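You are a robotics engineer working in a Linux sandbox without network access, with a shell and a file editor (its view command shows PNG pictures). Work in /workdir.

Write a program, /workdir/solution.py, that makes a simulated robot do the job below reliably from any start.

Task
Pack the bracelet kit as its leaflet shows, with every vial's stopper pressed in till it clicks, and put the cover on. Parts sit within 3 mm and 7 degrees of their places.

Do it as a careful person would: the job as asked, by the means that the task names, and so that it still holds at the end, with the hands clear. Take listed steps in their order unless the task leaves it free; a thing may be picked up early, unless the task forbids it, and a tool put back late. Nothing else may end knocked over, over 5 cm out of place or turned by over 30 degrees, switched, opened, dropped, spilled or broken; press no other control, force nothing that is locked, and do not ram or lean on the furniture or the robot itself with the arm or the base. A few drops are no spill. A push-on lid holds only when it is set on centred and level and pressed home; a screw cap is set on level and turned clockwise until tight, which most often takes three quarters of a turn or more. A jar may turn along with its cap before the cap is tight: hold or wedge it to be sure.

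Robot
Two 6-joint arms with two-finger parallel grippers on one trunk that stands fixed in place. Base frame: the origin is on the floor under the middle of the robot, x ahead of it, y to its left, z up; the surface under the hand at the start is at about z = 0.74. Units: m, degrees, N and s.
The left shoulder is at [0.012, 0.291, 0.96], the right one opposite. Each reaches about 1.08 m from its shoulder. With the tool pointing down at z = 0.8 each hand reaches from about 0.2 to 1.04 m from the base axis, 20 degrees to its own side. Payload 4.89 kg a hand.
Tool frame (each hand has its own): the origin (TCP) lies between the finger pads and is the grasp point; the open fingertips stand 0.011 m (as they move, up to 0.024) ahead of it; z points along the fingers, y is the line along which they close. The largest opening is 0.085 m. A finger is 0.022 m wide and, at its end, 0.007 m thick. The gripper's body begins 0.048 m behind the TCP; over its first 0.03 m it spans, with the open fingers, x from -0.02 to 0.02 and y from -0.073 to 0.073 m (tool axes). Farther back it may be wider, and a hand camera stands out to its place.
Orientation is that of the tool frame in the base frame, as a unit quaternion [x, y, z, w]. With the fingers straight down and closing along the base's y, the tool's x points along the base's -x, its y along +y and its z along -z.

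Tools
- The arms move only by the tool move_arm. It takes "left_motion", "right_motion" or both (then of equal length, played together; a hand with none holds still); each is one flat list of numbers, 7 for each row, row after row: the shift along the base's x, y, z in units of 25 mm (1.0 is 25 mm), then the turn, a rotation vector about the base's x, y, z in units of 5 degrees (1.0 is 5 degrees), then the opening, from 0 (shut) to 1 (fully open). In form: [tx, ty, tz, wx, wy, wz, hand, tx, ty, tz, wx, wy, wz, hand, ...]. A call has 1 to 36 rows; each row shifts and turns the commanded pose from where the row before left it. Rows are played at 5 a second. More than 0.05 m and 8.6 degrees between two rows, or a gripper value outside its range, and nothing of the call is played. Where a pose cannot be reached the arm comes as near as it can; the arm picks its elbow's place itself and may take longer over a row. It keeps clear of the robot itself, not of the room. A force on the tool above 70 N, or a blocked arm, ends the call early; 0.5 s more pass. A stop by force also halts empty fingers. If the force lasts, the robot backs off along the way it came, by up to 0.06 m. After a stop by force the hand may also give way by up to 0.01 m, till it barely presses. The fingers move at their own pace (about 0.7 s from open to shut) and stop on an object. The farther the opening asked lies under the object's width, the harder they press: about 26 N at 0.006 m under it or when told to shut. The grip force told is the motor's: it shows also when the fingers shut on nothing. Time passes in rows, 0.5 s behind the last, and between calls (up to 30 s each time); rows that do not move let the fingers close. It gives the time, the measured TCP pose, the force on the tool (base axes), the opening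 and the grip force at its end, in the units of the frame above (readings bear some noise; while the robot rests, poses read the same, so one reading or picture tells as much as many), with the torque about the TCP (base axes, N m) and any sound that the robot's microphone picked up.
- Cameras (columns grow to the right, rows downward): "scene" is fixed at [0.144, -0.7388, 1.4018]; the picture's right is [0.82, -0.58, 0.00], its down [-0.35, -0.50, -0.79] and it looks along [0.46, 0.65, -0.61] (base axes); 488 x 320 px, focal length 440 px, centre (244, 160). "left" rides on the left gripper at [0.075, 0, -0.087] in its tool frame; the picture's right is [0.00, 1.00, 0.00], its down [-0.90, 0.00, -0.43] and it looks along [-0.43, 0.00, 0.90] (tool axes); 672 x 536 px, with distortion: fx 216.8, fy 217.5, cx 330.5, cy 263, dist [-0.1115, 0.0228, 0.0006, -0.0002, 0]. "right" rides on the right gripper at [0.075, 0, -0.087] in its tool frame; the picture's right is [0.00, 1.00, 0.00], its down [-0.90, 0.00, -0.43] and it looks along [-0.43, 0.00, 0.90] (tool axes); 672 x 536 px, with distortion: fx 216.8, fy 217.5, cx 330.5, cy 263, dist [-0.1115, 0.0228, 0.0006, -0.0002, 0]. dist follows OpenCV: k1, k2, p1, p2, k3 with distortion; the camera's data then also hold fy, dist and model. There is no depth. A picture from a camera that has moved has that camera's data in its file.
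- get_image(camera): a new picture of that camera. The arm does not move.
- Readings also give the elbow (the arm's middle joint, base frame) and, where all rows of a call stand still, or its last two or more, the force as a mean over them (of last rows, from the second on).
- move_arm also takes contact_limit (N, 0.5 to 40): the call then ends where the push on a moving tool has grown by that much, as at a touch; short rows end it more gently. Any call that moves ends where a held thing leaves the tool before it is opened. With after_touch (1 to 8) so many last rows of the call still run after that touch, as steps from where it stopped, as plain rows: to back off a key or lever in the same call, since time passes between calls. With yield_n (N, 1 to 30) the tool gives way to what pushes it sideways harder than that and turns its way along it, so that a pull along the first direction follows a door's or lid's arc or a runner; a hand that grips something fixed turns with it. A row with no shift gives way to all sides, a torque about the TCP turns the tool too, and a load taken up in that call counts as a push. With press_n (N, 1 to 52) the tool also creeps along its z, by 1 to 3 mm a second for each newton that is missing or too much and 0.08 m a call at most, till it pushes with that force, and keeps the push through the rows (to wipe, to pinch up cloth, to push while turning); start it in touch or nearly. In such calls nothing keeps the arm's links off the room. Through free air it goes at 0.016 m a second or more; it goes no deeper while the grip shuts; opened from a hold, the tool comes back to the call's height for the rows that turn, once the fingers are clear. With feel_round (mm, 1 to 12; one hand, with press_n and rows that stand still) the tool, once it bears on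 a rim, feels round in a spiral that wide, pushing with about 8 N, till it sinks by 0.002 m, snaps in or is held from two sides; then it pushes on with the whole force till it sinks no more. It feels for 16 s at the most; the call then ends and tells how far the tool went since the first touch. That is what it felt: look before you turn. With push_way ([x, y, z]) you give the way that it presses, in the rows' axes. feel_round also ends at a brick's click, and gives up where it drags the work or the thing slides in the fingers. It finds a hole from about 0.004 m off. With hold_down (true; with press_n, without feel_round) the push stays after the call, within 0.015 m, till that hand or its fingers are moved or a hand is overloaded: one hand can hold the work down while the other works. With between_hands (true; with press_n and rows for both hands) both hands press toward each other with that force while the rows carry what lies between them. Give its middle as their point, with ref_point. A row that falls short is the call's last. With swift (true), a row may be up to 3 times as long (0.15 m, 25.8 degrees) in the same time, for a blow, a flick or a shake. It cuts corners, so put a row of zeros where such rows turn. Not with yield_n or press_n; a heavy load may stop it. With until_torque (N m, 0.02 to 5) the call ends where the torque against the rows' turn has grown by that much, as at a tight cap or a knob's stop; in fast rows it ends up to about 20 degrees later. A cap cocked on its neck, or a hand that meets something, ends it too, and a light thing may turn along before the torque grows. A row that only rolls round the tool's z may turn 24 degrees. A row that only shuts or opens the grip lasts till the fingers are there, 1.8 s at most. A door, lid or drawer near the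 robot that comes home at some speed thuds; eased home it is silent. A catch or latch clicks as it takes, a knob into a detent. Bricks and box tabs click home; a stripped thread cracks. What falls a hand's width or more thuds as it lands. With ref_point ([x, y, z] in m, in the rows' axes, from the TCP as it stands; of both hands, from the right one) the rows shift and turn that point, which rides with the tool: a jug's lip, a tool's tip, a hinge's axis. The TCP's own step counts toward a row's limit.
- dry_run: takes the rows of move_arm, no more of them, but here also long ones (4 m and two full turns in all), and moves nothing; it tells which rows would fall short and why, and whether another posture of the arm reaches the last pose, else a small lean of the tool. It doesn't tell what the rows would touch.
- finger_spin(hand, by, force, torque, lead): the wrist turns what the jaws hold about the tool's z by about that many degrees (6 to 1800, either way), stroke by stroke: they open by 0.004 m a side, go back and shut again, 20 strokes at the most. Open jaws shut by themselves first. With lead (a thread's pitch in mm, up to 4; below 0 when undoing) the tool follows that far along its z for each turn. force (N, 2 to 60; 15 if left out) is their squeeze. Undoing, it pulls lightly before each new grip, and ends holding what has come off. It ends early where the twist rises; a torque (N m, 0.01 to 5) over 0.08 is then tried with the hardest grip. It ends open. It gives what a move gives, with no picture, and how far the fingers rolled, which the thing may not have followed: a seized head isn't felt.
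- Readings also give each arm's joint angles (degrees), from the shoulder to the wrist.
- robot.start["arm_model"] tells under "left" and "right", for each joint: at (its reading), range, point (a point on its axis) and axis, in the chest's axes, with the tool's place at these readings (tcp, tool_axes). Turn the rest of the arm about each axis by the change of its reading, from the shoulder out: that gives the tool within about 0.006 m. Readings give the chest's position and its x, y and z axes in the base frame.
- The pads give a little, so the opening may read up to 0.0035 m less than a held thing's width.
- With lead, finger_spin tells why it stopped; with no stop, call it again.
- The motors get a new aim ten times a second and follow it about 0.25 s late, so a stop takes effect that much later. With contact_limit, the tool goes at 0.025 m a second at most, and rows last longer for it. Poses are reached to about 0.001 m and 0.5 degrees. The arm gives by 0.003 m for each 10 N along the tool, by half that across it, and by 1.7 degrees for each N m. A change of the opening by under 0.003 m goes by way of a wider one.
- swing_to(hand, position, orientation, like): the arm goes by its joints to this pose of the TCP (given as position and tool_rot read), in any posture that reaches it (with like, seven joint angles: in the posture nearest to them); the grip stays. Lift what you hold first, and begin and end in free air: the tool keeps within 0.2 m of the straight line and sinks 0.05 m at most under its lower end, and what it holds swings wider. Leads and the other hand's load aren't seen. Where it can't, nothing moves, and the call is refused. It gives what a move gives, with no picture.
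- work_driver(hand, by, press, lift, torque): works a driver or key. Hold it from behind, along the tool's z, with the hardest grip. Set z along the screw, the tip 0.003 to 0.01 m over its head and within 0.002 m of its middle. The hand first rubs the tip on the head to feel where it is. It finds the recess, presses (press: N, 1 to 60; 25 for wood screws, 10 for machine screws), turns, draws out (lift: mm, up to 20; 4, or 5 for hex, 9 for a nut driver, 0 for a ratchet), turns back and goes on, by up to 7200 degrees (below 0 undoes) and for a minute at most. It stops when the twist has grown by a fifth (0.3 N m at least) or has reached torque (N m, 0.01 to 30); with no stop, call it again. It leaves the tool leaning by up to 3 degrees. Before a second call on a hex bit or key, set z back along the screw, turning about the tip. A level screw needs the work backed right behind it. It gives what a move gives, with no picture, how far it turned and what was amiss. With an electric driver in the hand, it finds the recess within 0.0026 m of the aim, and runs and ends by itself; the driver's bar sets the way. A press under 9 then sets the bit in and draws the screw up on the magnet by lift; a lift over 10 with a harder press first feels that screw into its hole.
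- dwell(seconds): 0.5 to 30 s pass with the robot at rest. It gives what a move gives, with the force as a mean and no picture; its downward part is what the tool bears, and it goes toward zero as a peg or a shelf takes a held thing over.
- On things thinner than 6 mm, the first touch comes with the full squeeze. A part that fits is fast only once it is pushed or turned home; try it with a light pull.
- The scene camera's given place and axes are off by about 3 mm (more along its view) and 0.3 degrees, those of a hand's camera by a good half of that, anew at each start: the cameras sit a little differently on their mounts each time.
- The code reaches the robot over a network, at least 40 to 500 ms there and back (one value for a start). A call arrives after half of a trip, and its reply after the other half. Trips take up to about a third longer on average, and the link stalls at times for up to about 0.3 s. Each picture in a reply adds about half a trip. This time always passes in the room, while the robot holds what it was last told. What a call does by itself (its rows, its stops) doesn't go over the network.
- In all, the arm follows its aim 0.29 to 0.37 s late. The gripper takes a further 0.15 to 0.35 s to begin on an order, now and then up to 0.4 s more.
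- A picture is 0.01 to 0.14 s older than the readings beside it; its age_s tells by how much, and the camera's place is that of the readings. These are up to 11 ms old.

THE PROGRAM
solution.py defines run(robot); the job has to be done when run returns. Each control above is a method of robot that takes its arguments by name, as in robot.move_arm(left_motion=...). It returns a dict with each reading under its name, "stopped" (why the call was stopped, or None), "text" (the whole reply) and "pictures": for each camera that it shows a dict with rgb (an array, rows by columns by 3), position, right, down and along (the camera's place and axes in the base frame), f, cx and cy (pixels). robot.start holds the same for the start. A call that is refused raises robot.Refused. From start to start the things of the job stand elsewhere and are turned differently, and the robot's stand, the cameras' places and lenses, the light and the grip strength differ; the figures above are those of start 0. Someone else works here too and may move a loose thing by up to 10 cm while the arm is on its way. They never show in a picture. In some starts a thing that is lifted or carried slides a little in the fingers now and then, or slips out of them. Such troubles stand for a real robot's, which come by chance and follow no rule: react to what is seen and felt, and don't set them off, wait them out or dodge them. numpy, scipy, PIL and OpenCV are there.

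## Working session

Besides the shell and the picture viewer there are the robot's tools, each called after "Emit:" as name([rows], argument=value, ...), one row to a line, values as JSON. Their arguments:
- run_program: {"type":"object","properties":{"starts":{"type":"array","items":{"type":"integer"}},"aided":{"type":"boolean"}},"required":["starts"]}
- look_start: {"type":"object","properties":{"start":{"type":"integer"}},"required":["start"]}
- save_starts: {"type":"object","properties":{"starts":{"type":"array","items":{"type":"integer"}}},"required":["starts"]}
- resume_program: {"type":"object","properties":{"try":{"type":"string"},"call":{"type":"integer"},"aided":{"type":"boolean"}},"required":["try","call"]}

Start 0 reads:
t: 0.0
left_position: [0.5528, 0.0925, 1.0562]
left_tool_rot: [0.0, 1.0, 0.0, 0.0]
left_force: [-0.2, -0.3, 0.0]
left_moment: [-0.01, 0.03, 0.0]
left_gripper_width: 0.0852
left_gripper_force: 0.0
left_joint angles: [20.5, 12.5, 0.0, 88.8, 101.3, 90.0, 20.6]
left_elbow: [0.1438, 0.3819, 1.3734]
right_position: [0.6233, -0.4853, 1.006]
right_tool_rot: [0.0, 1.0, 0.0, 0.0]
right_force: [0.0, 0.6, -0.1]
right_moment: [0.0, 0.0, -0.01]
right_gripper_width: 0.0852
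right_gripper_force: 0.0
right_joint angles: [-20.3, 10.9, 0.0, 98.3, 109.3, 90.0, -20.3]
right_elbow: [0.1364, -0.4416, 1.3787]
chest position: [-0.0001, 0.0001, 0.9601]
chest axes: [[1.0, 0.0004, 0.0], [-0.0004, 1.0, 0.0], [0.0, 0.0, 1.0]]
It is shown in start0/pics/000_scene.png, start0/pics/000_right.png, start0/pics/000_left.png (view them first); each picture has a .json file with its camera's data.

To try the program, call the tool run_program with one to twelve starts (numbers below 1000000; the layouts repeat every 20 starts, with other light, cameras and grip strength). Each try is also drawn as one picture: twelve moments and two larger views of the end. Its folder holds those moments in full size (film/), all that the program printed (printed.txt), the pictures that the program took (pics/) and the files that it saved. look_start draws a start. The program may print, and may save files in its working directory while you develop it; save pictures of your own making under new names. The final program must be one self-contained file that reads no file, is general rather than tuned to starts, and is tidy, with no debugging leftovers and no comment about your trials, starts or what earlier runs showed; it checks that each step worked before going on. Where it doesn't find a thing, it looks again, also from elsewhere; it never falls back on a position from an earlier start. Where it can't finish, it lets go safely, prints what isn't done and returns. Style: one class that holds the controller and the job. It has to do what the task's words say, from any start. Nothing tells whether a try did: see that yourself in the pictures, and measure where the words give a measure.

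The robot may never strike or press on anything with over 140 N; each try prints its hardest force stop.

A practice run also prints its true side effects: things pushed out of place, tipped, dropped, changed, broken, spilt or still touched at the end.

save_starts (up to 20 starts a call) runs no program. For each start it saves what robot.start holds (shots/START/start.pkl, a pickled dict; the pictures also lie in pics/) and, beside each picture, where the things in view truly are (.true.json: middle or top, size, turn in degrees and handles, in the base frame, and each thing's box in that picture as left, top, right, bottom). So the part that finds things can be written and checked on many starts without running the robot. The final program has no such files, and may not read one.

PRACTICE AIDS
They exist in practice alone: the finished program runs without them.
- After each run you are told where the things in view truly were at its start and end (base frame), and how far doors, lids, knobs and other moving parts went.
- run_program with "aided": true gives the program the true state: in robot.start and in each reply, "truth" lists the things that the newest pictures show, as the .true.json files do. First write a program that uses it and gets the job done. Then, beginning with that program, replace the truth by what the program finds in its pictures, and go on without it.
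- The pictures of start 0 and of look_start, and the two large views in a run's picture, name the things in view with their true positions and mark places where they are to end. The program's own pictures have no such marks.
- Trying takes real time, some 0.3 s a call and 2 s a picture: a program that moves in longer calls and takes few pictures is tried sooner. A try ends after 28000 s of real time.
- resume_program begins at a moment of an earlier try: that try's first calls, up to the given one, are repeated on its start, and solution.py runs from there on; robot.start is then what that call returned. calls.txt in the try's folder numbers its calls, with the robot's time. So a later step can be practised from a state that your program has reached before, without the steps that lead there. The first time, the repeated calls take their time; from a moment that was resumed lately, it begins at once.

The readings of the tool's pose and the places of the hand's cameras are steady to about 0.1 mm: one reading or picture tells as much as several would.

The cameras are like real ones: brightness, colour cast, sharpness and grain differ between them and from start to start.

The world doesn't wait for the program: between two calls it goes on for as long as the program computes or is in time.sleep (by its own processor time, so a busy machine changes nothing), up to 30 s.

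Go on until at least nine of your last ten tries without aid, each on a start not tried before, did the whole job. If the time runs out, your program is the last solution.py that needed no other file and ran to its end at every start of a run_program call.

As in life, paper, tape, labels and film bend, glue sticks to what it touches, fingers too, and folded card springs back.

```bash
cd /workdir; ls -laR . | head -50; cat start0/pics/*.json; nproc; free -g
```

```text
.:
total 16
drwxr-xr-x  4 agent agent 4096 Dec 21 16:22 .
drwxr-xr-x 22 root  root  4096 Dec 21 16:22 ..
drwxr-xr-x  2 agent agent 4096 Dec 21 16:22 pics
drwxr-xr-x  3 agent agent 4096 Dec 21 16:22 start0

./pics:
total 8
drwxr-xr-x 2 agent agent 4096 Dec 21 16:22 .
drwxr-xr-x 4 agent agent 4096 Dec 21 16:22 ..

./start0:
total 12
drwxr-xr-x 3 agent agent 4096 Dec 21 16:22 .
drwxr-xr-x 4 agent agent 4096 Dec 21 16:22 ..
drwxr-xr-x 2 agent agent 4096 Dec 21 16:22 pics

./start0/pics:
total 1192
drwxr-xr-x 2 agent agent   4096 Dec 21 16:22 .
drwxr-xr-x 3 agent agent   4096 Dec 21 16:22 ..
-rw-r--r-- 1 agent agent    273 Jan  1  1970 000_left.json
-rw-r--r-- 1 agent agent 459359 Jan  1  1970 000_left.png
-rw-r--r-- 1 agent agent    272 Jan  1  1970 000_right.json
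-rw-r--r-- 1 agent agent 465936 Jan  1  1970 000_right.png
-rw-r--r-- 1 agent agent    198 Jan  1  1970 000_scene.json
-rw-r--r-- 1 agent agent 266831 Jan  1  1970 000_scene.png
{"position": [0.4772, 0.092, 1.1431], "right": [-0.0003, 1.0, 0.0004], "down": [0.9032, 0.0001, 0.4292], "along": [0.4292, 0.0005, -0.9032], "f": 216.8, "cx": 330.5, "cy": 263.0, "fy": 217.5, "dist": [-0.1115, 0.0228, 0.0006, -0.0002, 0], "model": "radial", "age_s": 0.036}{"position": [0.547, -0.485, 1.0933], "right": [0.0006, 1.0, 0.0007], "down": [0.9029, -0.0008, 0.4299], "along": [0.4299, 0.0004, -0.9029], "f": 216.8, "cx": 330.5, "cy": 263.0, "fy": 217.5, "dist": [-0.1115, 0.0228, 0.0006, -0.0002, 0], "model": "radial", "age_s": 0.04}{"position": [0.144, -0.7388, 1.4018], "right": [0.8164, -0.5775, 0.0], "down": [-0.3526, -0.4985, -0.7919], "along": [0.4573, 0.6465, -0.6107], "f": 439.6, "cx": 244.0, "cy": 160.0, "age_s": 0.031}2
               total        used        free      shared  buff/cache   available
Mem:               3           0           3           0           0           3
Swap:              0           0           0
```

View /workdir/start0/pics/000_scene.png

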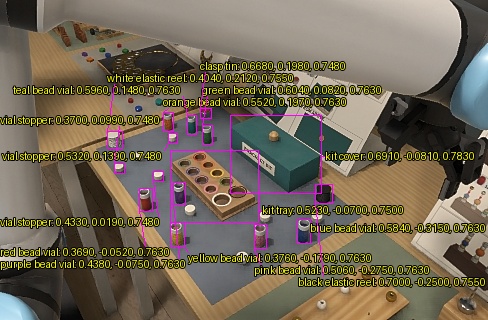

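View /workdir/start0/pics/000_right.png

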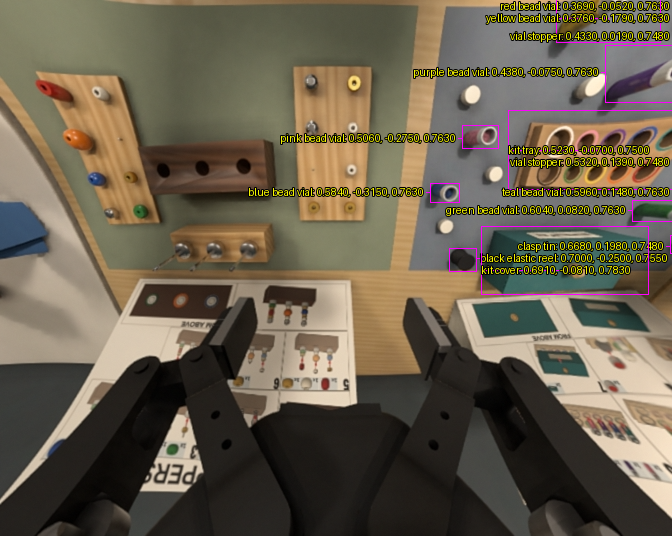

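View /workdir/start0/pics/000_left.png

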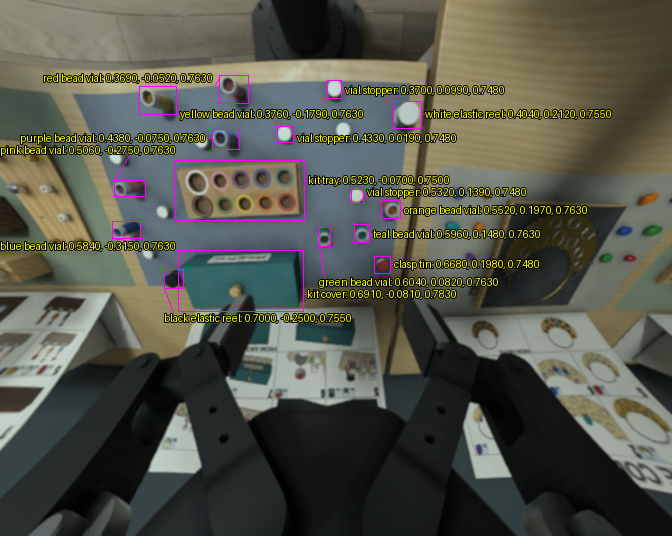

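Emit:
save_starts(starts=[0,1,2,3,4,5,6,7,8,9,10,11,12,13,14,15,16,17,18,19])

```text
shots/0: start.pkl, pics/000_scene.true.json, pics/000_right.true.json, pics/000_left.true.json
shots/1: start.pkl, pics/000_scene.true.json, pics/000_right.true.json, pics/000_left.true.json
shots/2: start.pkl, pics/000_scene.true.json, pics/000_right.true.json, pics/000_left.true.json
shots/3: start.pkl, pics/000_scene.true.json, pics/000_right.true.json, pics/000_left.true.json
shots/4: start.pkl, pics/000_scene.true.json, pics/000_right.true.json, pics/000_left.true.json
shots/5: start.pkl, pics/000_scene.true.json, pics/000_right.true.json, pics/000_left.true.json
shots/6: start.pkl, pics/000_scene.true.json, pics/000_right.true.json, pics/000_left.true.json
shots/7: start.pkl, pics/000_scene.true.json, pics/000_right.true.json, pics/000_left.true.json
shots/8: start.pkl, pics/000_scene.true.json, pics/000_right.true.json, pics/000_left.true.json
shots/9: start.pkl, pics/000_scene.true.json, pics/000_right.true.json, pics/000_left.true.json
shots/10: start.pkl, pics/000_scene.true.json, pics/000_right.true.json, pics/000_left.true.json
shots/11: start.pkl, pics/000_scene.true.json, pics/000_right.true.json, pics/000_left.true.json
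shots/12: start.pkl, pics/000_scene.true.json, pics/000_right.true.json, pics/000_left.true.json
shots/13: start.pkl, pics/000_scene.true.json, pics/000_right.true.json, pics/000_left.true.json
shots/14: start.pkl, pics/000_scene.true.json, pics/000_right.true.json, pics/000_left.true.json
shots/15: start.pkl, pics/000_scene.true.json, pics/000_right.true.json, pics/000_left.true.json
shots/16: start.pkl, pics/000_scene.true.json, pics/000_right.true.json, pics/000_left.true.json
shots/17: start.pkl, pics/000_scene.true.json, pics/000_right.true.json, pics/000_left.true.json
shots/18: start.pkl, pics/000_scene.true.json, pics/000_right.true.json, pics/000_left.true.json
shots/19: start.pkl, pics/000_scene.true.json, pics/000_right.true.json, pics/000_left.true.json
```

```bash
cd /workdir; ls -R shots | head -40; ls pics | head; python3 -c "import numpy,scipy,cv2,PIL,sys;print(sys.version,numpy.__version__,scipy.__version__,cv2.__version__,PIL.__version__)"; pip list 2>/dev/null
```

```text
shots:
0
1
10
11
12
13
14
15
16
17
18
19
2
3
4
5
6
7
8
9

shots/0:
pics
start.pkl

shots/0/pics:
000_left.json
000_left.png
000_left.true.json
000_right.json
000_right.png
000_right.true.json
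000_scene.json
000_scene.png
000_scene.true.json

shots/1:
pics
start.pkl
3.13.15 (main, Aug  5 2026, 12:25:43) [GCC 15.3.0] 2.3.5 1.16.1 4.12.0 12.3.0
```

```bash
cd /workdir; cat shots/0/pics/000_left.true.json; echo; cat shots/0/pics/000_scene.true.json; python3 -c "
import pickle
d=pickle.load(open('shots/0/start.pkl','rb'))
for k,v in d.items():
    if k=='pictures':
        for c,p in v.items(): print(c,{a:(b if a!='rgb' else b.shape) for a,b in p.items()})
    else: print(k,repr(v))
"
```

```text
{"time_s": 0.0, "things": [{"name": "kit tray", "centre": [0.523, -0.07, 0.75], "size": [0.222, 0.096, 0.02], "yaw": -89.0, "tilt": 0, "foot_top_z": [0.74, 0.76], "box": [175, 160, 304, 220]}, {"name": "red bead vial", "centre": [0.369, -0.052, 0.763], "size": [0.022, 0.022, 0.046], "yaw": -140.0, "tilt": 0, "foot_top_z": [0.74, 0.786], "box": [219, 75, 248, 103]}, {"name": "orange bead vial", "centre": [0.552, 0.197, 0.763], "size": [0.022, 0.022, 0.046], "yaw": -167.0, "tilt": 0, "foot_top_z": [0.74, 0.786], "box": [381, 200, 400, 218]}, {"name": "yellow bead vial", "centre": [0.376, -0.179, 0.763], "size": [0.022, 0.022, 0.046], "yaw": -153.0, "tilt": 0, "foot_top_z": [0.74, 0.786], "box": [139, 86, 176, 114]}, {"name": "green bead vial", "centre": [0.604, 0.082, 0.763], "size": [0.022, 0.022, 0.046], "yaw": 67.0, "tilt": 0, "foot_top_z": [0.74, 0.786], "box": [319, 227, 330, 246]}, {"name": "teal bead vial", "centre": [0.596, 0.148, 0.763], "size": [0.022, 0.022, 0.046], "yaw": -73.0, "tilt": 0, "foot_top_z": [0.74, 0.786], "box": [354, 224, 369, 242]}, {"name": "blue bead vial", "centre": [0.584, -0.315, 0.763], "size": [0.022, 0.022, 0.046], "yaw": -36.0, "tilt": 0, "foot_top_z": [0.74, 0.786], "box": [112, 221, 140, 238]}, {"name": "purple bead vial", "centre": [0.438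, -0.075, 0.763], "size": [0.022, 0.022, 0.046], "yaw": -121.0, "tilt": 0, "foot_top_z": [0.74, 0.786], "box": [212, 129, 239, 149]}, {"name": "pink bead vial", "centre": [0.506, -0.275, 0.763], "size": [0.022, 0.022, 0.046], "yaw": 16.0, "tilt": 0, "foot_top_z": [0.74, 0.786], "box": [114, 180, 145, 196]}, {"name": "black elastic reel", "centre": [0.7, -0.25, 0.755], "size": [0.032, 0.032, 0.03], "yaw": 8.0, "tilt": 0, "foot_top_z": [0.74, 0.77], "box": [164, 269, 183, 288]}, {"name": "white elastic reel", "centre": [0.404, 0.212, 0.755], "size": [0.032, 0.032, 0.03], "yaw": 29.0, "tilt": 0, "foot_top_z": [0.74, 0.77], "box": [393, 101, 421, 128]}, {"name": "clasp tin", "centre": [0.668, 0.198, 0.748], "size": [0.03, 0.03, 0.017], "yaw": 27.0, "tilt": 0, "foot_top_z": [0.74, 0.757], "box": [374, 256, 390, 273]}, {"name": "kit cover", "centre": [0.691, -0.081, 0.783], "size": [0.22, 0.094, 0.086], "yaw": -88.0, "tilt": 0, "foot_top_z": [0.74, 0.826], "box": [178, 250, 303, 311]}, {"name": "vial stopper", "centre": [0.532, 0.139, 0.748], "size": [0.022, 0.022, 0.017], "yaw": -62.0, "tilt": 0, "foot_top_z": [0.74, 0.757], "box": [351, 189, 363, 203]}, {"name": "vial stopper", "centre": [0.433, 0.019, 0.748], "size": [0.022, 0.022, 0.017], "yaw": -146.0, "tilt": 0, "foot_top_z": [0.74, 0.757], "box": [277, 126, 293, 142]}, {"name": "vial stopper", "centre": [0.37, 0.099, 0.748], "size": [0.022, 0.022, 0.017], "yaw": 121.0, "tilt": 0, "foot_top_z": [0.74, 0.757], "box": [327, 80, 341, 98]}]}
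{"time_s": 0.0, "things": [{"name": "kit tray", "centre": [0.523, -0.07, 0.75], "size": [0.222, 0.096, 0.02], "yaw": -89.0, "tilt": 0, "foot_top_z": [0.74, 0.76], "box": [170, 150, 258, 222]}, {"name": "red bead vial", "centre": [0.369, -0.052, 0.763], "size": [0.022, 0.022, 0.046], "yaw": -140.0, "tilt": 0, "foot_top_z": [0.74, 0.786], "box": [139, 188, 152, 211]}, {"name": "orange bead vial", "centre": [0.552, 0.197, 0.763], "size": [0.022, 0.022, 0.046], "yaw": -167.0, "tilt": 0, "foot_top_z": [0.74, 0.786], "box": [163, 112, 173, 131]}, {"name": "yellow bead vial", "centre": [0.376, -0.179, 0.763], "size": [0.022, 0.022, 0.046], "yaw": -153.0, "tilt": 0, "foot_top_z": [0.74, 0.786], "box": [170, 222, 184, 246]}, {"name": "green bead vial", "centre": [0.604, 0.082, 0.763], "size": [0.022, 0.022, 0.046], "yaw": 67.0, "tilt": 0, "foot_top_z": [0.74, 0.786], "box": [202, 125, 212, 144]}, {"name": "teal bead vial", "centre": [0.596, 0.148, 0.763], "size": [0.022, 0.022, 0.046], "yaw": -73.0, "tilt": 0, "foot_top_z": [0.74, 0.786], "box": [187, 115, 196, 134]}, {"name": "blue bead vial", "centre": [0.584, -0.315, 0.763], "size": [0.022, 0.022, 0.046], "yaw": -36.0, "tilt": 0, "foot_top_z": [0.74, 0.786], "box": [297, 219, 310, 243]}, {"name": "purple bead vial", "centre": [0.438, -0.075, 0.763], "size": [0.022, 0.022, 0.046], "yaw": -121.0, "tilt": 0, "foot_top_z": [0.74, 0.786], "box": [173, 182, 185, 204]}, {"name": "pink bead vial", "centre": [0.506, -0.275, 0.763], "size": [0.022, 0.022, 0.046], "yaw": 16.0, "tilt": 0, "foot_top_z": [0.74, 0.786], "box": [254, 224, 266, 248]}, {"name": "black elastic reel", "centre": [0.7, -0.25, 0.755], "size": [0.032, 0.032, 0.03], "yaw": 8.0, "tilt": 0, "foot_top_z": [0.74, 0.77], "box": [315, 184, 332, 203]}, {"name": "white elastic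 reel", "centre": [0.404, 0.212, 0.755], "size": [0.032, 0.032, 0.03], "yaw": 29.0, "tilt": 0, "foot_top_z": [0.74, 0.77], "box": [107, 131, 122, 148]}, {"name": "clasp tin", "centre": [0.668, 0.198, 0.748], "size": [0.03, 0.03, 0.017], "yaw": 27.0, "tilt": 0, "foot_top_z": [0.74, 0.757], "box": [200, 108, 211, 118]}, {"name": "kit cover", "centre": [0.691, -0.081, 0.783], "size": [0.22, 0.094, 0.086], "yaw": -88.0, "tilt": 0, "foot_top_z": [0.74, 0.826], "box": [230, 115, 321, 193]}, {"name": "vial stopper", "centre": [0.532, 0.139, 0.748], "size": [0.022, 0.022, 0.017], "yaw": -62.0, "tilt": 0, "foot_top_z": [0.74, 0.757], "box": [168, 133, 177, 143]}, {"name": "vial stopper", "centre": [0.433, 0.019, 0.748], "size": [0.022, 0.022, 0.017], "yaw": -146.0, "tilt": 0, "foot_top_z": [0.74, 0.757], "box": [153, 171, 163, 181]}, {"name": "vial stopper", "centre": [0.37, 0.099, 0.748], "size": [0.022, 0.022, 0.017], "yaw": 121.0, "tilt": 0, "foot_top_z": [0.74, 0.757], "box": [114, 163, 124, 173]}]}stopped None
text 't: 0.0\nleft_position: [0.5528, 0.0925, 1.0562]\nleft_tool_rot: [0.0, 1.0, 0.0, 0.0]\nleft_force: [-0.2, -0.3, 0.0]\nleft_moment: [-0.01, 0.03, 0.0]\nleft_gripper_width: 0.0852\nleft_gripper_force: 0.0\nleft_joint angles: [20.5, 12.5, 0.0, 88.8, 101.3, 90.0, 20.6]\nleft_elbow: [0.1438, 0.3819, 1.3734]\nright_position: [0.6233, -0.4853, 1.006]\nright_tool_rot: [0.0, 1.0, 0.0, 0.0]\nright_force: [0.0, 0.6, -0.1]\nright_moment: [0.0, 0.0, -0.01]\nright_gripper_width: 0.0852\nright_gripper_force: 0.0\nright_joint angles: [-20.3, 10.9, 0.0, 98.3, 109.3, 90.0, -20.3]\nright_elbow: [0.1364, -0.4416, 1.3787]\nchest position: [-0.0001, 0.0001, 0.9601]\nchest axes: [[1.0, 0.0004, 0.0], [-0.0004, 1.0, 0.0], [0.0, 0.0, 1.0]]'
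t 0.0
left_position [0.5528, 0.0925, 1.0562]
left_tool_rot [0.0, 1.0, 0.0, 0.0]
left_force [-0.2, -0.3, 0.0]
left_moment [-0.01, 0.03, 0.0]
left_gripper_width 0.0852
left_gripper_force 0.0
left_joint angles [20.5, 12.5, 0.0, 88.8, 101.3, 90.0, 20.6]
left_elbow [0.1438, 0.3819, 1.3734]
right_position [0.6233, -0.4853, 1.006]
right_tool_rot [0.0, 1.0, 0.0, 0.0]
right_force [0.0, 0.6, -0.1]
right_moment [0.0, 0.0, -0.01]
right_gripper_width 0.0852
right_gripper_force 0.0
right_joint angles [-20.3, 10.9, 0.0, 98.3, 109.3, 90.0, -20.3]
right_elbow [0.1364, -0.4416, 1.3787]
chest position [-0.0001, 0.0001, 0.9601]
chest axes [[1.0, 0.0004, 0.0], [-0.0004, 1.0, 0.0], [0.0, 0.0, 1.0]]
scene {'position': array([ 0.144 , -0.7388,  1.4018]), 'right': array([ 0.8164, -0.5775,  0.    ]), 'down': array([-0.3526, -0.4985, -0.7919]), 'along': array([ 0.4573,  0.6465, -0.6107]), 'f': 439.6, 'cx': 244.0, 'cy': 160.0, 'age_s': 0.031, 'rgb': (320, 488, 3)}
right {'position': array([ 0.547 , -0.485 ,  1.0933]), 'right': array([6.e-04, 1.e+00, 7.e-04]), 'down': array([ 9.029e-01, -8.000e-04,  4.299e-01]), 'along': array([ 4.299e-01,  4.000e-04, -9.029e-01]), 'f': 216.8, 'cx': 330.5, 'cy': 263.0, 'fy': 217.5, 'dist': array([-0.1115,  0.0228,  0.0006, -0.0002,  0.    ]), 'model': 'radial', 'age_s': 0.04, 'rgb': (536, 672, 3)}
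left {'position': array([0.4772, 0.092 , 1.1431]), 'right': array([-3.e-04,  1.e+00,  4.e-04]), 'down': array([9.032e-01, 1.000e-04, 4.292e-01]), 'along': array([ 4.292e-01,  5.000e-04, -9.032e-01]), 'f': 216.8, 'cx': 330.5, 'cy': 263.0, 'fy': 217.5, 'dist': array([-0.1115,  0.0228,  0.0006, -0.0002,  0.    ]), 'model': 'radial', 'age_s': 0.036, 'rgb': (536, 672, 3)}
arm_model {'left': {'at': [20.55, 12.51, 0.0, 88.76, 101.27, 89.99, 20.57], 'range': [[-170.0, 170.0], [-95.0, 112.0], [0.0, 0.0], [2.0, 164.0], [-66.0, 273.0], [-170.0, 170.0], [-175.0, 175.0]], 'point': [[0.06, 0.42, 0.0], [0.0116, 0.2908, 0.0], [0.0116, 0.2908, 0.0], [0.1438, 0.3811, 0.4149], [0.5037, 0.2462, 0.3383], [0.4592, 0.1273, 0.3383], [0.5528, 0.0922, 0.2383]], 'axis': [[0.0, 0.0, -1.0], [0.351, 0.9364, 0.0], [0.0, 0.0, 0.0], [0.351, 0.9364, 0.0], [-0.351, -0.9364, 0.0], [0.9364, -0.351, -0.0001], [0.0002, 0.0002, 1.0]], 'slides': [False, False, False, False, False, False, False], 'tcp': [0.5528, 0.0921, 0.0962], 'tool_axes': [[-1.0, -0.0004, 0.0002], [-0.0004, 1.0, -0.0002], [-0.0002, -0.0002, -1.0]]}, 'right': {'at': [-20.32, 10.93, 0.0, 98.35, 109.3, 89.98, -20.31], 'range': [[-170.0, 170.0], [-95.0, 112.0], [0.0, 0.0], [2.0, 164.0], [-66.0, 273.0], [-170.0, 170.0], [-175.0, 175.0]], 'point': [[0.06, -0.42, 0.0], [0.1079, -0.2906, 0.0], [0.1079, -0.2906, 0.0], [0.138, -0.4414, 0.4173], [0.485, -0.5699, 0.2879], [0.5291, -0.4509, 0.2879], [0.6229, -0.4856, 0.1879]], 'axis': [[0.0, 0.0, 1.0], [0.3473, 0.9377, 0.0], [0.0, 0.0, 0.0], [0.3473, 0.9377, 0.0], [-0.3473, -0.9377, 0.0], [-0.9378, 0.3473, -0.0004], [0.0005, 0.0003, -1.0]], 'slides': [False, False, False, False, False, False, False], 'tcp': [0.623, -0.4855, 0.0458], 'tool_axes': [[-1.0, 0.0003, -0.0005], [0.0003, 1.0, 0.0003], [0.0005, 0.0003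, -1.0]]}}
```

```bash
cd /workdir; mkdir -p v; python3 -c "
from PIL import Image
for s in (0,1,2,3):
    im=Image.open(f'shots/{s}/pics/000_scene.png'); im.resize((im.width*3,im.height*3),Image.LANCZOS).save(f'v/sc{s}.png')
    im=Image.open(f'shots/{s}/pics/000_left.png'); im.resize((im.width*2,im.height*2),Image.LANCZOS).save(f'v/l{s}.png')
"
```

```text
(no output)
```

View /workdir/v/sc0.png

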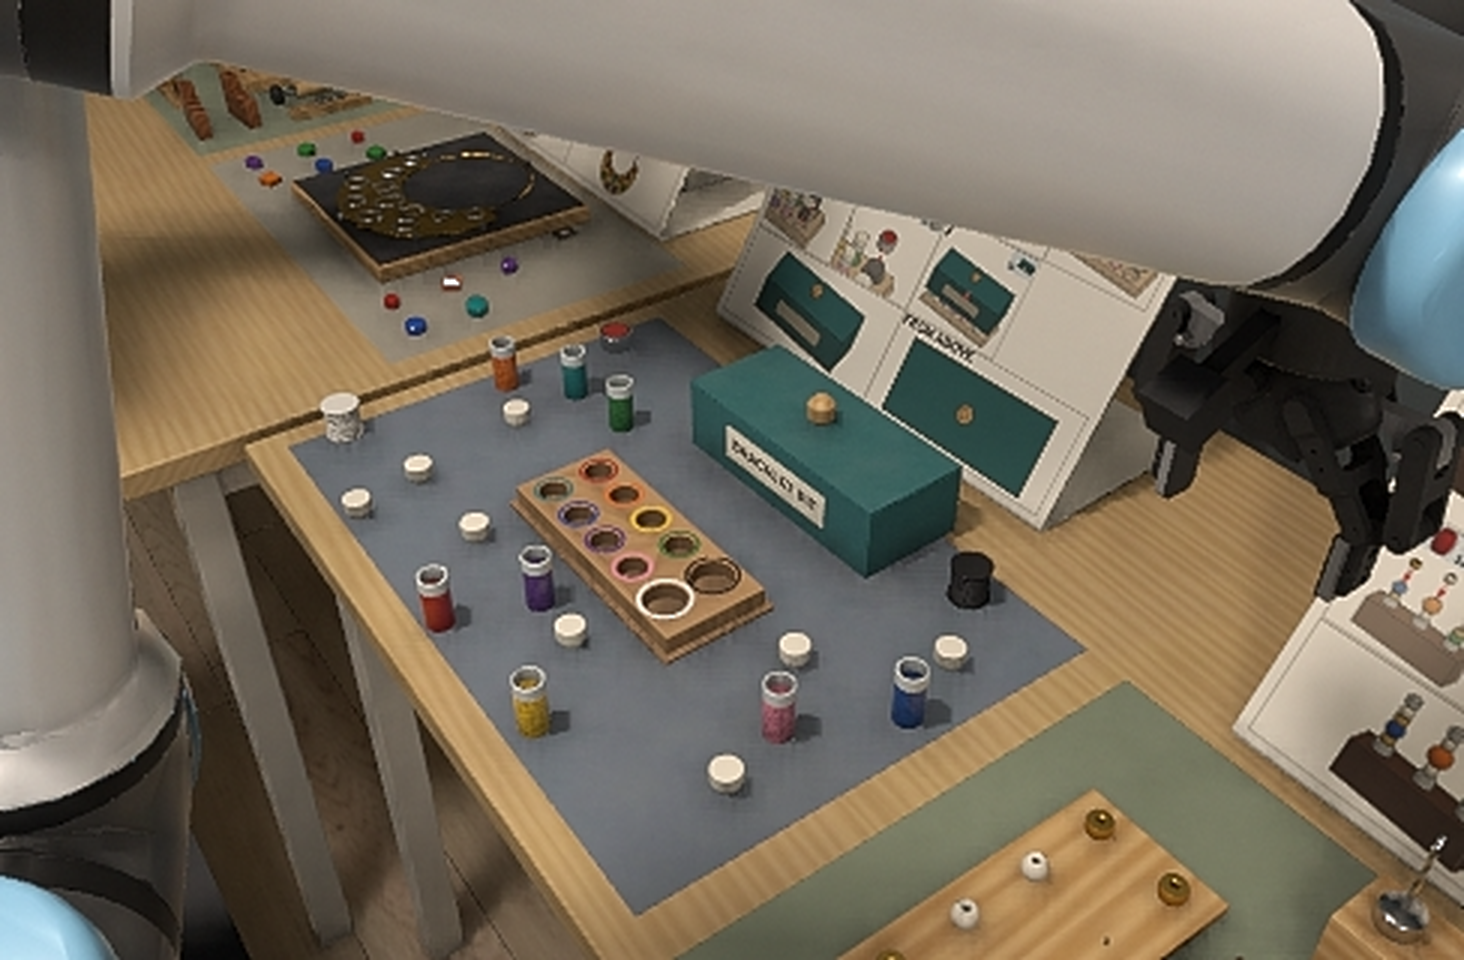

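View /workdir/v/l0.png

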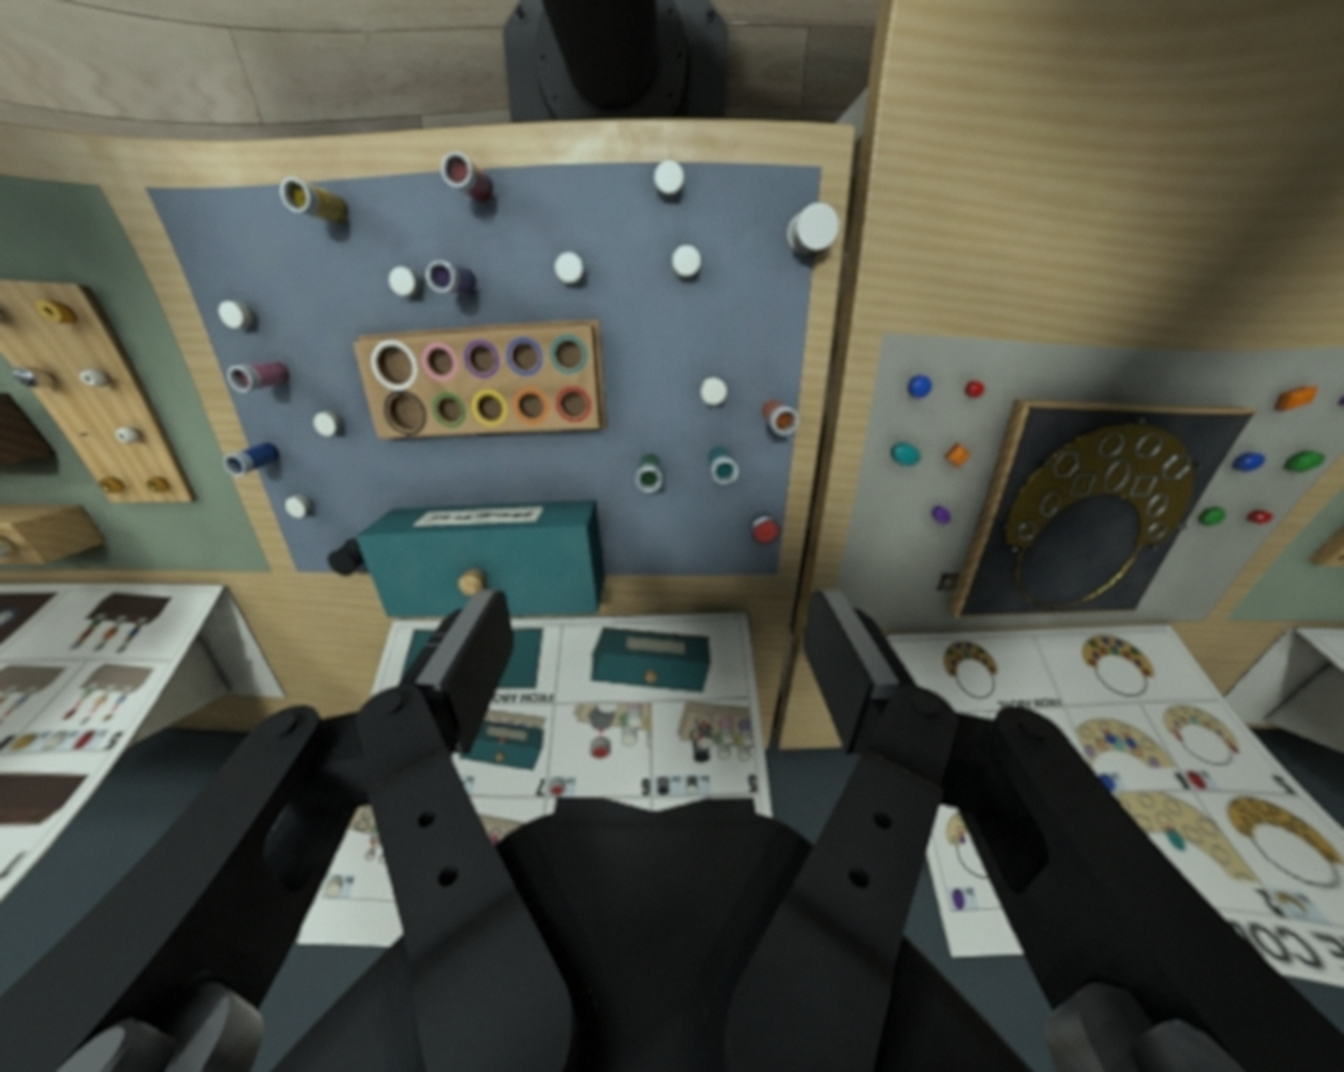

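```bash
cd /workdir; python3 -c "
from PIL import Image
W=Image.new('RGB',(488*4,320*5))
for s in range(20):
    W.paste(Image.open(f'shots/{s}/pics/000_scene.png'),((s%4)*488,(s//4)*320))
W.save('v/allsc.png')
import json,pickle
for s in range(20):
    T={}
    for c in ('scene','left','right'):
        for t in json.load(open(f'shots/{s}/pics/000_{c}.true.json'))['things']:
            T[(t['name'],tuple(t['centre']))]=t
    d=pickle.load(open(f'shots/{s}/start.pkl','rb'))
    print(s,d['left_position'],d['right_position'],d['chest position'],d['pictures']['scene']['position'],d['pictures']['left']['f'],d['pictures']['left']['rgb'].shape)
    print('   ',[(k[0][:8],t['centre'],t['yaw']) for k,t in T.items() if 'kit' in k[0] or 'tin' in k[0] or 'reel' in k[0]], len(T), set(tuple(t['size']) for t in T.values()))
"
```

```text
0 [0.5528, 0.0925, 1.0562] [0.6233, -0.4853, 1.006] [-0.0001, 0.0001, 0.9601] [ 0.144  -0.7388  1.4018] 216.8 (536, 672, 3)
    [('kit tray', [0.523, -0.07, 0.75], -89.0), ('black el', [0.7, -0.25, 0.755], 8.0), ('white el', [0.404, 0.212, 0.755], 29.0), ('clasp ti', [0.668, 0.198, 0.748], 27.0), ('kit cove', [0.691, -0.081, 0.783], -88.0)] 16 {(0.032, 0.032, 0.03), (0.022, 0.022, 0.017), (0.022, 0.022, 0.046), (0.03, 0.03, 0.017), (0.22, 0.094, 0.086), (0.222, 0.096, 0.02)}
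1 [0.635, 0.335, 0.9917] [0.5528, -0.0943, 1.0255] [0.0002, -0.0001, 0.9601] [ 0.428  -0.6574  1.3503] 216.8 (536, 672, 3)
    [('kit tray', [0.697, 0.117, 0.75], -90.0), ('black el', [0.607, -0.03, 0.755], -71.0), ('white el', [0.756, 0.28, 0.755], 108.0), ('clasp ti', [0.785, 0.344, 0.748], -126.0), ('kit cove', [0.81, 0.09, 0.783], -90.0)] 16 {(0.032, 0.032, 0.03), (0.022, 0.022, 0.017), (0.022, 0.022, 0.046), (0.03, 0.03, 0.017), (0.22, 0.094, 0.086), (0.222, 0.096, 0.02)}
2 [0.6632, 0.2625, 0.9841] [0.6787, -0.2855, 1.0257] [-0.0, -0.0, 0.9601] [0.0826 0.5336 1.35  ] 216.8 (536, 672, 3)
    [('kit tray', [0.63, 0.044, 0.75], -92.0), ('black el', [0.546, -0.243, 0.755], -11.0), ('white el', [0.521, 0.076, 0.755], -164.0), ('clasp ti', [0.685, 0.212, 0.748], -103.0), ('kit cove', [0.755, 0.033, 0.783], -88.0)] 16 {(0.032, 0.032, 0.03), (0.022, 0.022, 0.017), (0.022, 0.022, 0.046), (0.03, 0.03, 0.017), (0.22, 0.094, 0.086), (0.222, 0.096, 0.02)}
3 [0.5455, 0.1283, 1.0207] [0.6463, -0.355, 0.9986] [0.0, -0.0, 0.9599] [ 0.2159 -0.2864  1.7355] 216.8 (536, 672, 3)
    [('kit tray', [0.539, -0.009, 0.75], -90.0), ('black el', [0.575, -0.308, 0.755], 108.0), ('white el', [0.652, 0.232, 0.755], -114.0), ('clasp ti', [0.394, 0.089, 0.748], 6.0), ('kit cove', [0.676, -0.012, 0.783], -90.0)] 16 {(0.032, 0.032, 0.03), (0.022, 0.022, 0.017), (0.022, 0.022, 0.046), (0.03, 0.03, 0.017), (0.22, 0.094, 0.086), (0.222, 0.096, 0.02)}
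4 [0.5614, 0.3363, 0.9874] [0.5352, -0.1671, 1.0706] [-0.0, 0.0001, 0.9602] [-0.0232 -1.0946  1.818 ] 216.8 (536, 672, 3)
    [('kit tray', [0.575, 0.09, 0.75], -90.0), ('black el', [0.732, -0.163, 0.755], -68.0), ('white el', [0.442, 0.351, 0.755], -172.0), ('clasp ti', [0.393, 0.166, 0.748], 25.0), ('kit cove', [0.73, 0.146, 0.783], -85.0)] 16 {(0.032, 0.032, 0.03), (0.022, 0.022, 0.017), (0.022, 0.022, 0.046), (0.03, 0.03, 0.017), (0.22, 0.094, 0.086), (0.222, 0.096, 0.02)}
5 [0.5543, 0.2498, 1.0014] [0.6142, -0.2653, 1.0885] [0.0001, 0.0, 0.9599] [0.15   0.0396 1.6872] 216.8 (536, 672, 3)
    [('kit tray', [0.53, -0.006, 0.75], -92.0), ('black el', [0.563, -0.224, 0.755], 0.0), ('white el', [0.403, -0.018, 0.755], -163.0), ('clasp ti', [0.69, 0.146, 0.748], 159.0), ('kit cove', [0.67, -0.049, 0.783], -93.0)] 16 {(0.032, 0.032, 0.03), (0.022, 0.022, 0.017), (0.022, 0.022, 0.046), (0.03, 0.03, 0.017), (0.22, 0.094, 0.086), (0.222, 0.096, 0.02)}
6 [0.539, 0.1542, 1.0481] [0.6584, -0.4421, 1.0339] [-0.0, 0.0, 0.9599] [ 0.074  -0.6332  1.3787] 216.8 (536, 672, 3)
    [('kit tray', [0.625, -0.06, 0.75], -90.0), ('black el', [0.557, -0.282, 0.755], 78.0), ('white el', [0.468, 0.005, 0.755], -166.0), ('clasp ti', [0.451, 0.162, 0.748], -100.0), ('kit cove', [0.785, -0.071, 0.783], -90.0)] 16 {(0.032, 0.032, 0.03), (0.022, 0.022, 0.017), (0.022, 0.022, 0.046), (0.03, 0.03, 0.017), (0.22, 0.094, 0.086), (0.222, 0.096, 0.02)}
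7 [0.6119, 0.1246, 1.0602] [0.5265, -0.3295, 1.0766] [-0.0001, 0.0001, 0.9599] [0.2712 0.5402 1.4089] 216.8 (536, 672, 3)
    [('kit tray', [0.527, -0.037, 0.75], -92.0), ('black el', [0.363, -0.13, 0.755], 43.0), ('white el', [0.429, -0.132, 0.755], -148.0), ('clasp ti', [0.399, 0.118, 0.748], 43.0), ('kit cove', [0.666, -0.087, 0.783], 91.0)] 16 {(0.032, 0.032, 0.03), (0.022, 0.022, 0.017), (0.022, 0.022, 0.046), (0.03, 0.03, 0.017), (0.22, 0.094, 0.086), (0.222, 0.096, 0.02)}
8 [0.5213, 0.206, 1.0109] [0.6676, -0.3271, 1.0579] [0.0001, -0.0, 0.9601] [ 0.2882 -0.0906  1.7652] 216.8 (536, 672, 3)
    [('kit tray', [0.499, -0.042, 0.75], 74.0), ('black el', [0.365, 0.029, 0.755], 151.0), ('white el', [0.679, 0.283, 0.755], -55.0), ('clasp ti', [0.46, 0.277, 0.748], 99.0), ('kit cove', [0.642, 0.033, 0.783], -90.0)] 16 {(0.032, 0.032, 0.03), (0.022, 0.022, 0.017), (0.022, 0.022, 0.046), (0.03, 0.03, 0.017), (0.22, 0.094, 0.086), (0.222, 0.096, 0.02)}
9 [0.5999, 0.3274, 0.9961] [0.5515, -0.0987, 1.0839] [0.0001, 0.0, 0.9599] [-0.0232  0.9947  1.5243] 216.8 (536, 672, 3)
    [('kit tray', [0.525, 0.14, 0.75], -90.0), ('black el', [0.395, -0.005, 0.755], 126.0), ('white el', [0.432, 0.411, 0.755], 15.0), ('clasp ti', [0.637, 0.397, 0.748], 91.0), ('kit cove', [0.665, 0.155, 0.783], -100.0)] 16 {(0.032, 0.032, 0.03), (0.022, 0.022, 0.017), (0.022, 0.022, 0.046), (0.03, 0.03, 0.017), (0.22, 0.094, 0.086), (0.222, 0.096, 0.02)}
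10 [0.6388, 0.4888, 1.0507] [0.5385, -0.1562, 1.0285] [-0.0, 0.0, 0.96] [0.1273 0.8397 1.3449] 216.8 (536, 672, 3)
    [('kit tray', [0.527, 0.088, 0.75], -86.0), ('black el', [0.418, 0.202, 0.755], 123.0), ('white el', [0.685, 0.296, 0.755], -167.0), ('clasp ti', [0.397, 0.294, 0.748], -117.0), ('kit cove', [0.665, 0.073, 0.783], -95.0)] 16 {(0.032, 0.032, 0.03), (0.022, 0.022, 0.017), (0.022, 0.022, 0.046), (0.03, 0.03, 0.017), (0.22, 0.094, 0.086), (0.222, 0.096, 0.02)}
11 [0.6509, 0.2122, 0.9805] [0.5929, -0.3334, 0.9992] [0.0001, 0.0, 0.9602] [-0.0052 -0.5851  1.3088] 216.8 (536, 672, 3)
    [('kit tray', [0.525, -0.035, 0.75], -89.0), ('black el', [0.619, -0.223, 0.755], 104.0), ('white el', [0.688, 0.094, 0.755], 44.0), ('clasp ti', [0.618, 0.167, 0.748], -8.0), ('kit cove', [0.694, -0.063, 0.783], -86.0)] 16 {(0.032, 0.032, 0.03), (0.022, 0.022, 0.017), (0.022, 0.022, 0.046), (0.03, 0.03, 0.017), (0.22, 0.094, 0.086), (0.222, 0.096, 0.02)}
12 [0.5579, 0.209, 1.0142] [0.5479, -0.3096, 1.0219] [0.0, -0.0001, 0.9601] [ 0.2906 -0.6983  1.3329] 216.8 (536, 672, 3)
    [('kit tray', [0.584, -0.051, 0.75], -96.0), ('black el', [0.427, -0.088, 0.755], -80.0), ('white el', [0.744, 0.105, 0.755], -44.0), ('clasp ti', [0.465, 0.017, 0.748], -141.0), ('kit cove', [0.741, -0.094, 0.783], -93.0)] 16 {(0.032, 0.032, 0.03), (0.022, 0.022, 0.017), (0.022, 0.022, 0.046), (0.03, 0.03, 0.017), (0.22, 0.094, 0.086), (0.222, 0.096, 0.02)}
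13 [0.6535, 0.3409, 1.0157] [0.5376, -0.1586, 1.011] [0.0001, -0.0001, 0.96] [0.4055 0.0505 1.781 ] 216.8 (536, 672, 3)
    [('kit tray', [0.577, 0.142, 0.75], -91.0), ('black el', [0.552, -0.052, 0.755], -153.0), ('white el', [0.421, 0.022, 0.755], 111.0), ('clasp ti', [0.722, 0.352, 0.748], -165.0), ('kit cove', [0.723, 0.124, 0.783], -83.0)] 16 {(0.032, 0.032, 0.03), (0.022, 0.022, 0.017), (0.022, 0.022, 0.046), (0.03, 0.03, 0.017), (0.22, 0.094, 0.086), (0.222, 0.096, 0.02)}
14 [0.5543, 0.0837, 1.0155] [0.5798, -0.371, 0.996] [0.0002, 0.0001, 0.9602] [0.2909 0.5259 1.4167] 216.8 (536, 672, 3)
    [('kit tray', [0.628, -0.162, 0.75], -97.0), ('black el', [0.793, -0.314, 0.755], 176.0), ('white el', [0.463, 0.002, 0.755], -18.0), ('clasp ti', [0.525, -0.063, 0.748], 89.0), ('kit cove', [0.769, -0.083, 0.783], -82.0)] 16 {(0.032, 0.032, 0.03), (0.022, 0.022, 0.017), (0.022, 0.022, 0.046), (0.03, 0.03, 0.017), (0.22, 0.094, 0.086), (0.222, 0.096, 0.02)}
15 [0.5362, 0.3164, 0.981] [0.643, -0.1766, 1.0591] [0.0, 0.0001, 0.96] [0.342  0.028  1.7457] 216.8 (536, 672, 3)
    [('kit tray', [0.637, 0.09, 0.75], -92.0), ('black el', [0.752, -0.202, 0.755], -15.0), ('white el', [0.525, 0.139, 0.755], -151.0), ('clasp ti', [0.663, 0.289, 0.748], -33.0), ('kit cove', [0.776, 0.084, 0.783], -89.0)] 16 {(0.032, 0.032, 0.03), (0.022, 0.022, 0.017), (0.022, 0.022, 0.046), (0.03, 0.03, 0.017), (0.22, 0.094, 0.086), (0.222, 0.096, 0.02)}
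16 [0.5943, 0.3157, 1.0522] [0.5554, -0.0763, 1.0751] [0.0, 0.0001, 0.9601] [ 0.2326 -0.5893  1.3277] 216.8 (536, 672, 3)
    [('kit tray', [0.675, 0.09, 0.75], -90.0), ('black el', [0.794, -0.116, 0.755], -129.0), ('white el', [0.678, 0.338, 0.755], -11.0), ('clasp ti', [0.837, 0.254, 0.748], -150.0), ('kit cove', [0.816, 0.106, 0.783], -90.0)] 16 {(0.032, 0.032, 0.03), (0.022, 0.022, 0.017), (0.022, 0.022, 0.046), (0.03, 0.03, 0.017), (0.22, 0.094, 0.086), (0.222, 0.096, 0.02)}
17 [0.6936, 0.3442, 1.0235] [0.5415, -0.1447, 0.9918] [-0.0, -0.0001, 0.96] [0.2149 0.0768 1.7023] 216.8 (536, 672, 3)
    [('kit tray', [0.541, 0.098, 0.75], -113.0), ('black el', [0.66, -0.116, 0.755], -107.0), ('white el', [0.674, 0.303, 0.755], -6.0), ('clasp ti', [0.743, 0.316, 0.748], -3.0), ('kit cove', [0.716, 0.085, 0.783], -92.0)] 16 {(0.032, 0.032, 0.03), (0.022, 0.022, 0.017), (0.022, 0.022, 0.046), (0.03, 0.03, 0.017), (0.22, 0.094, 0.086), (0.222, 0.096, 0.02)}
18 [0.5522, 0.0962, 0.9889] [0.5621, -0.3649, 0.995] [0.0001, -0.0001, 0.96] [ 0.1374 -0.4041  1.5909] 216.8 (536, 672, 3)
    [('kit tray', [0.525, -0.01, 0.75], -90.0), ('black el', [0.38, -0.001, 0.755], -72.0), ('white el', [0.637, 0.172, 0.755], -35.0), ('clasp ti', [0.71, 0.235, 0.748], -87.0), ('kit cove', [0.656, 0.023, 0.783], -91.0)] 16 {(0.032, 0.032, 0.03), (0.022, 0.022, 0.017), (0.022, 0.022, 0.046), (0.03, 0.03, 0.017), (0.22, 0.094, 0.086), (0.222, 0.096, 0.02)}
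19 [0.6586, 0.3322, 1.0019] [0.552, -0.3078, 1.0865] [0.0, 0.0, 0.9599] [0.2235 0.6841 1.3289] 216.8 (536, 672, 3)
    [('kit tray', [0.59, 0.088, 0.75], -85.0), ('black el', [0.568, -0.095, 0.755], -146.0), ('white el', [0.688, 0.277, 0.755], -141.0), ('clasp ti', [0.729, 0.184, 0.748], 21.0), ('kit cove', [0.722, 0.039, 0.783], -90.0)] 16 {(0.032, 0.032, 0.03), (0.022, 0.022, 0.017), (0.022, 0.022, 0.046), (0.03, 0.03, 0.017), (0.22, 0.094, 0.086), (0.222, 0.096, 0.02)}
```

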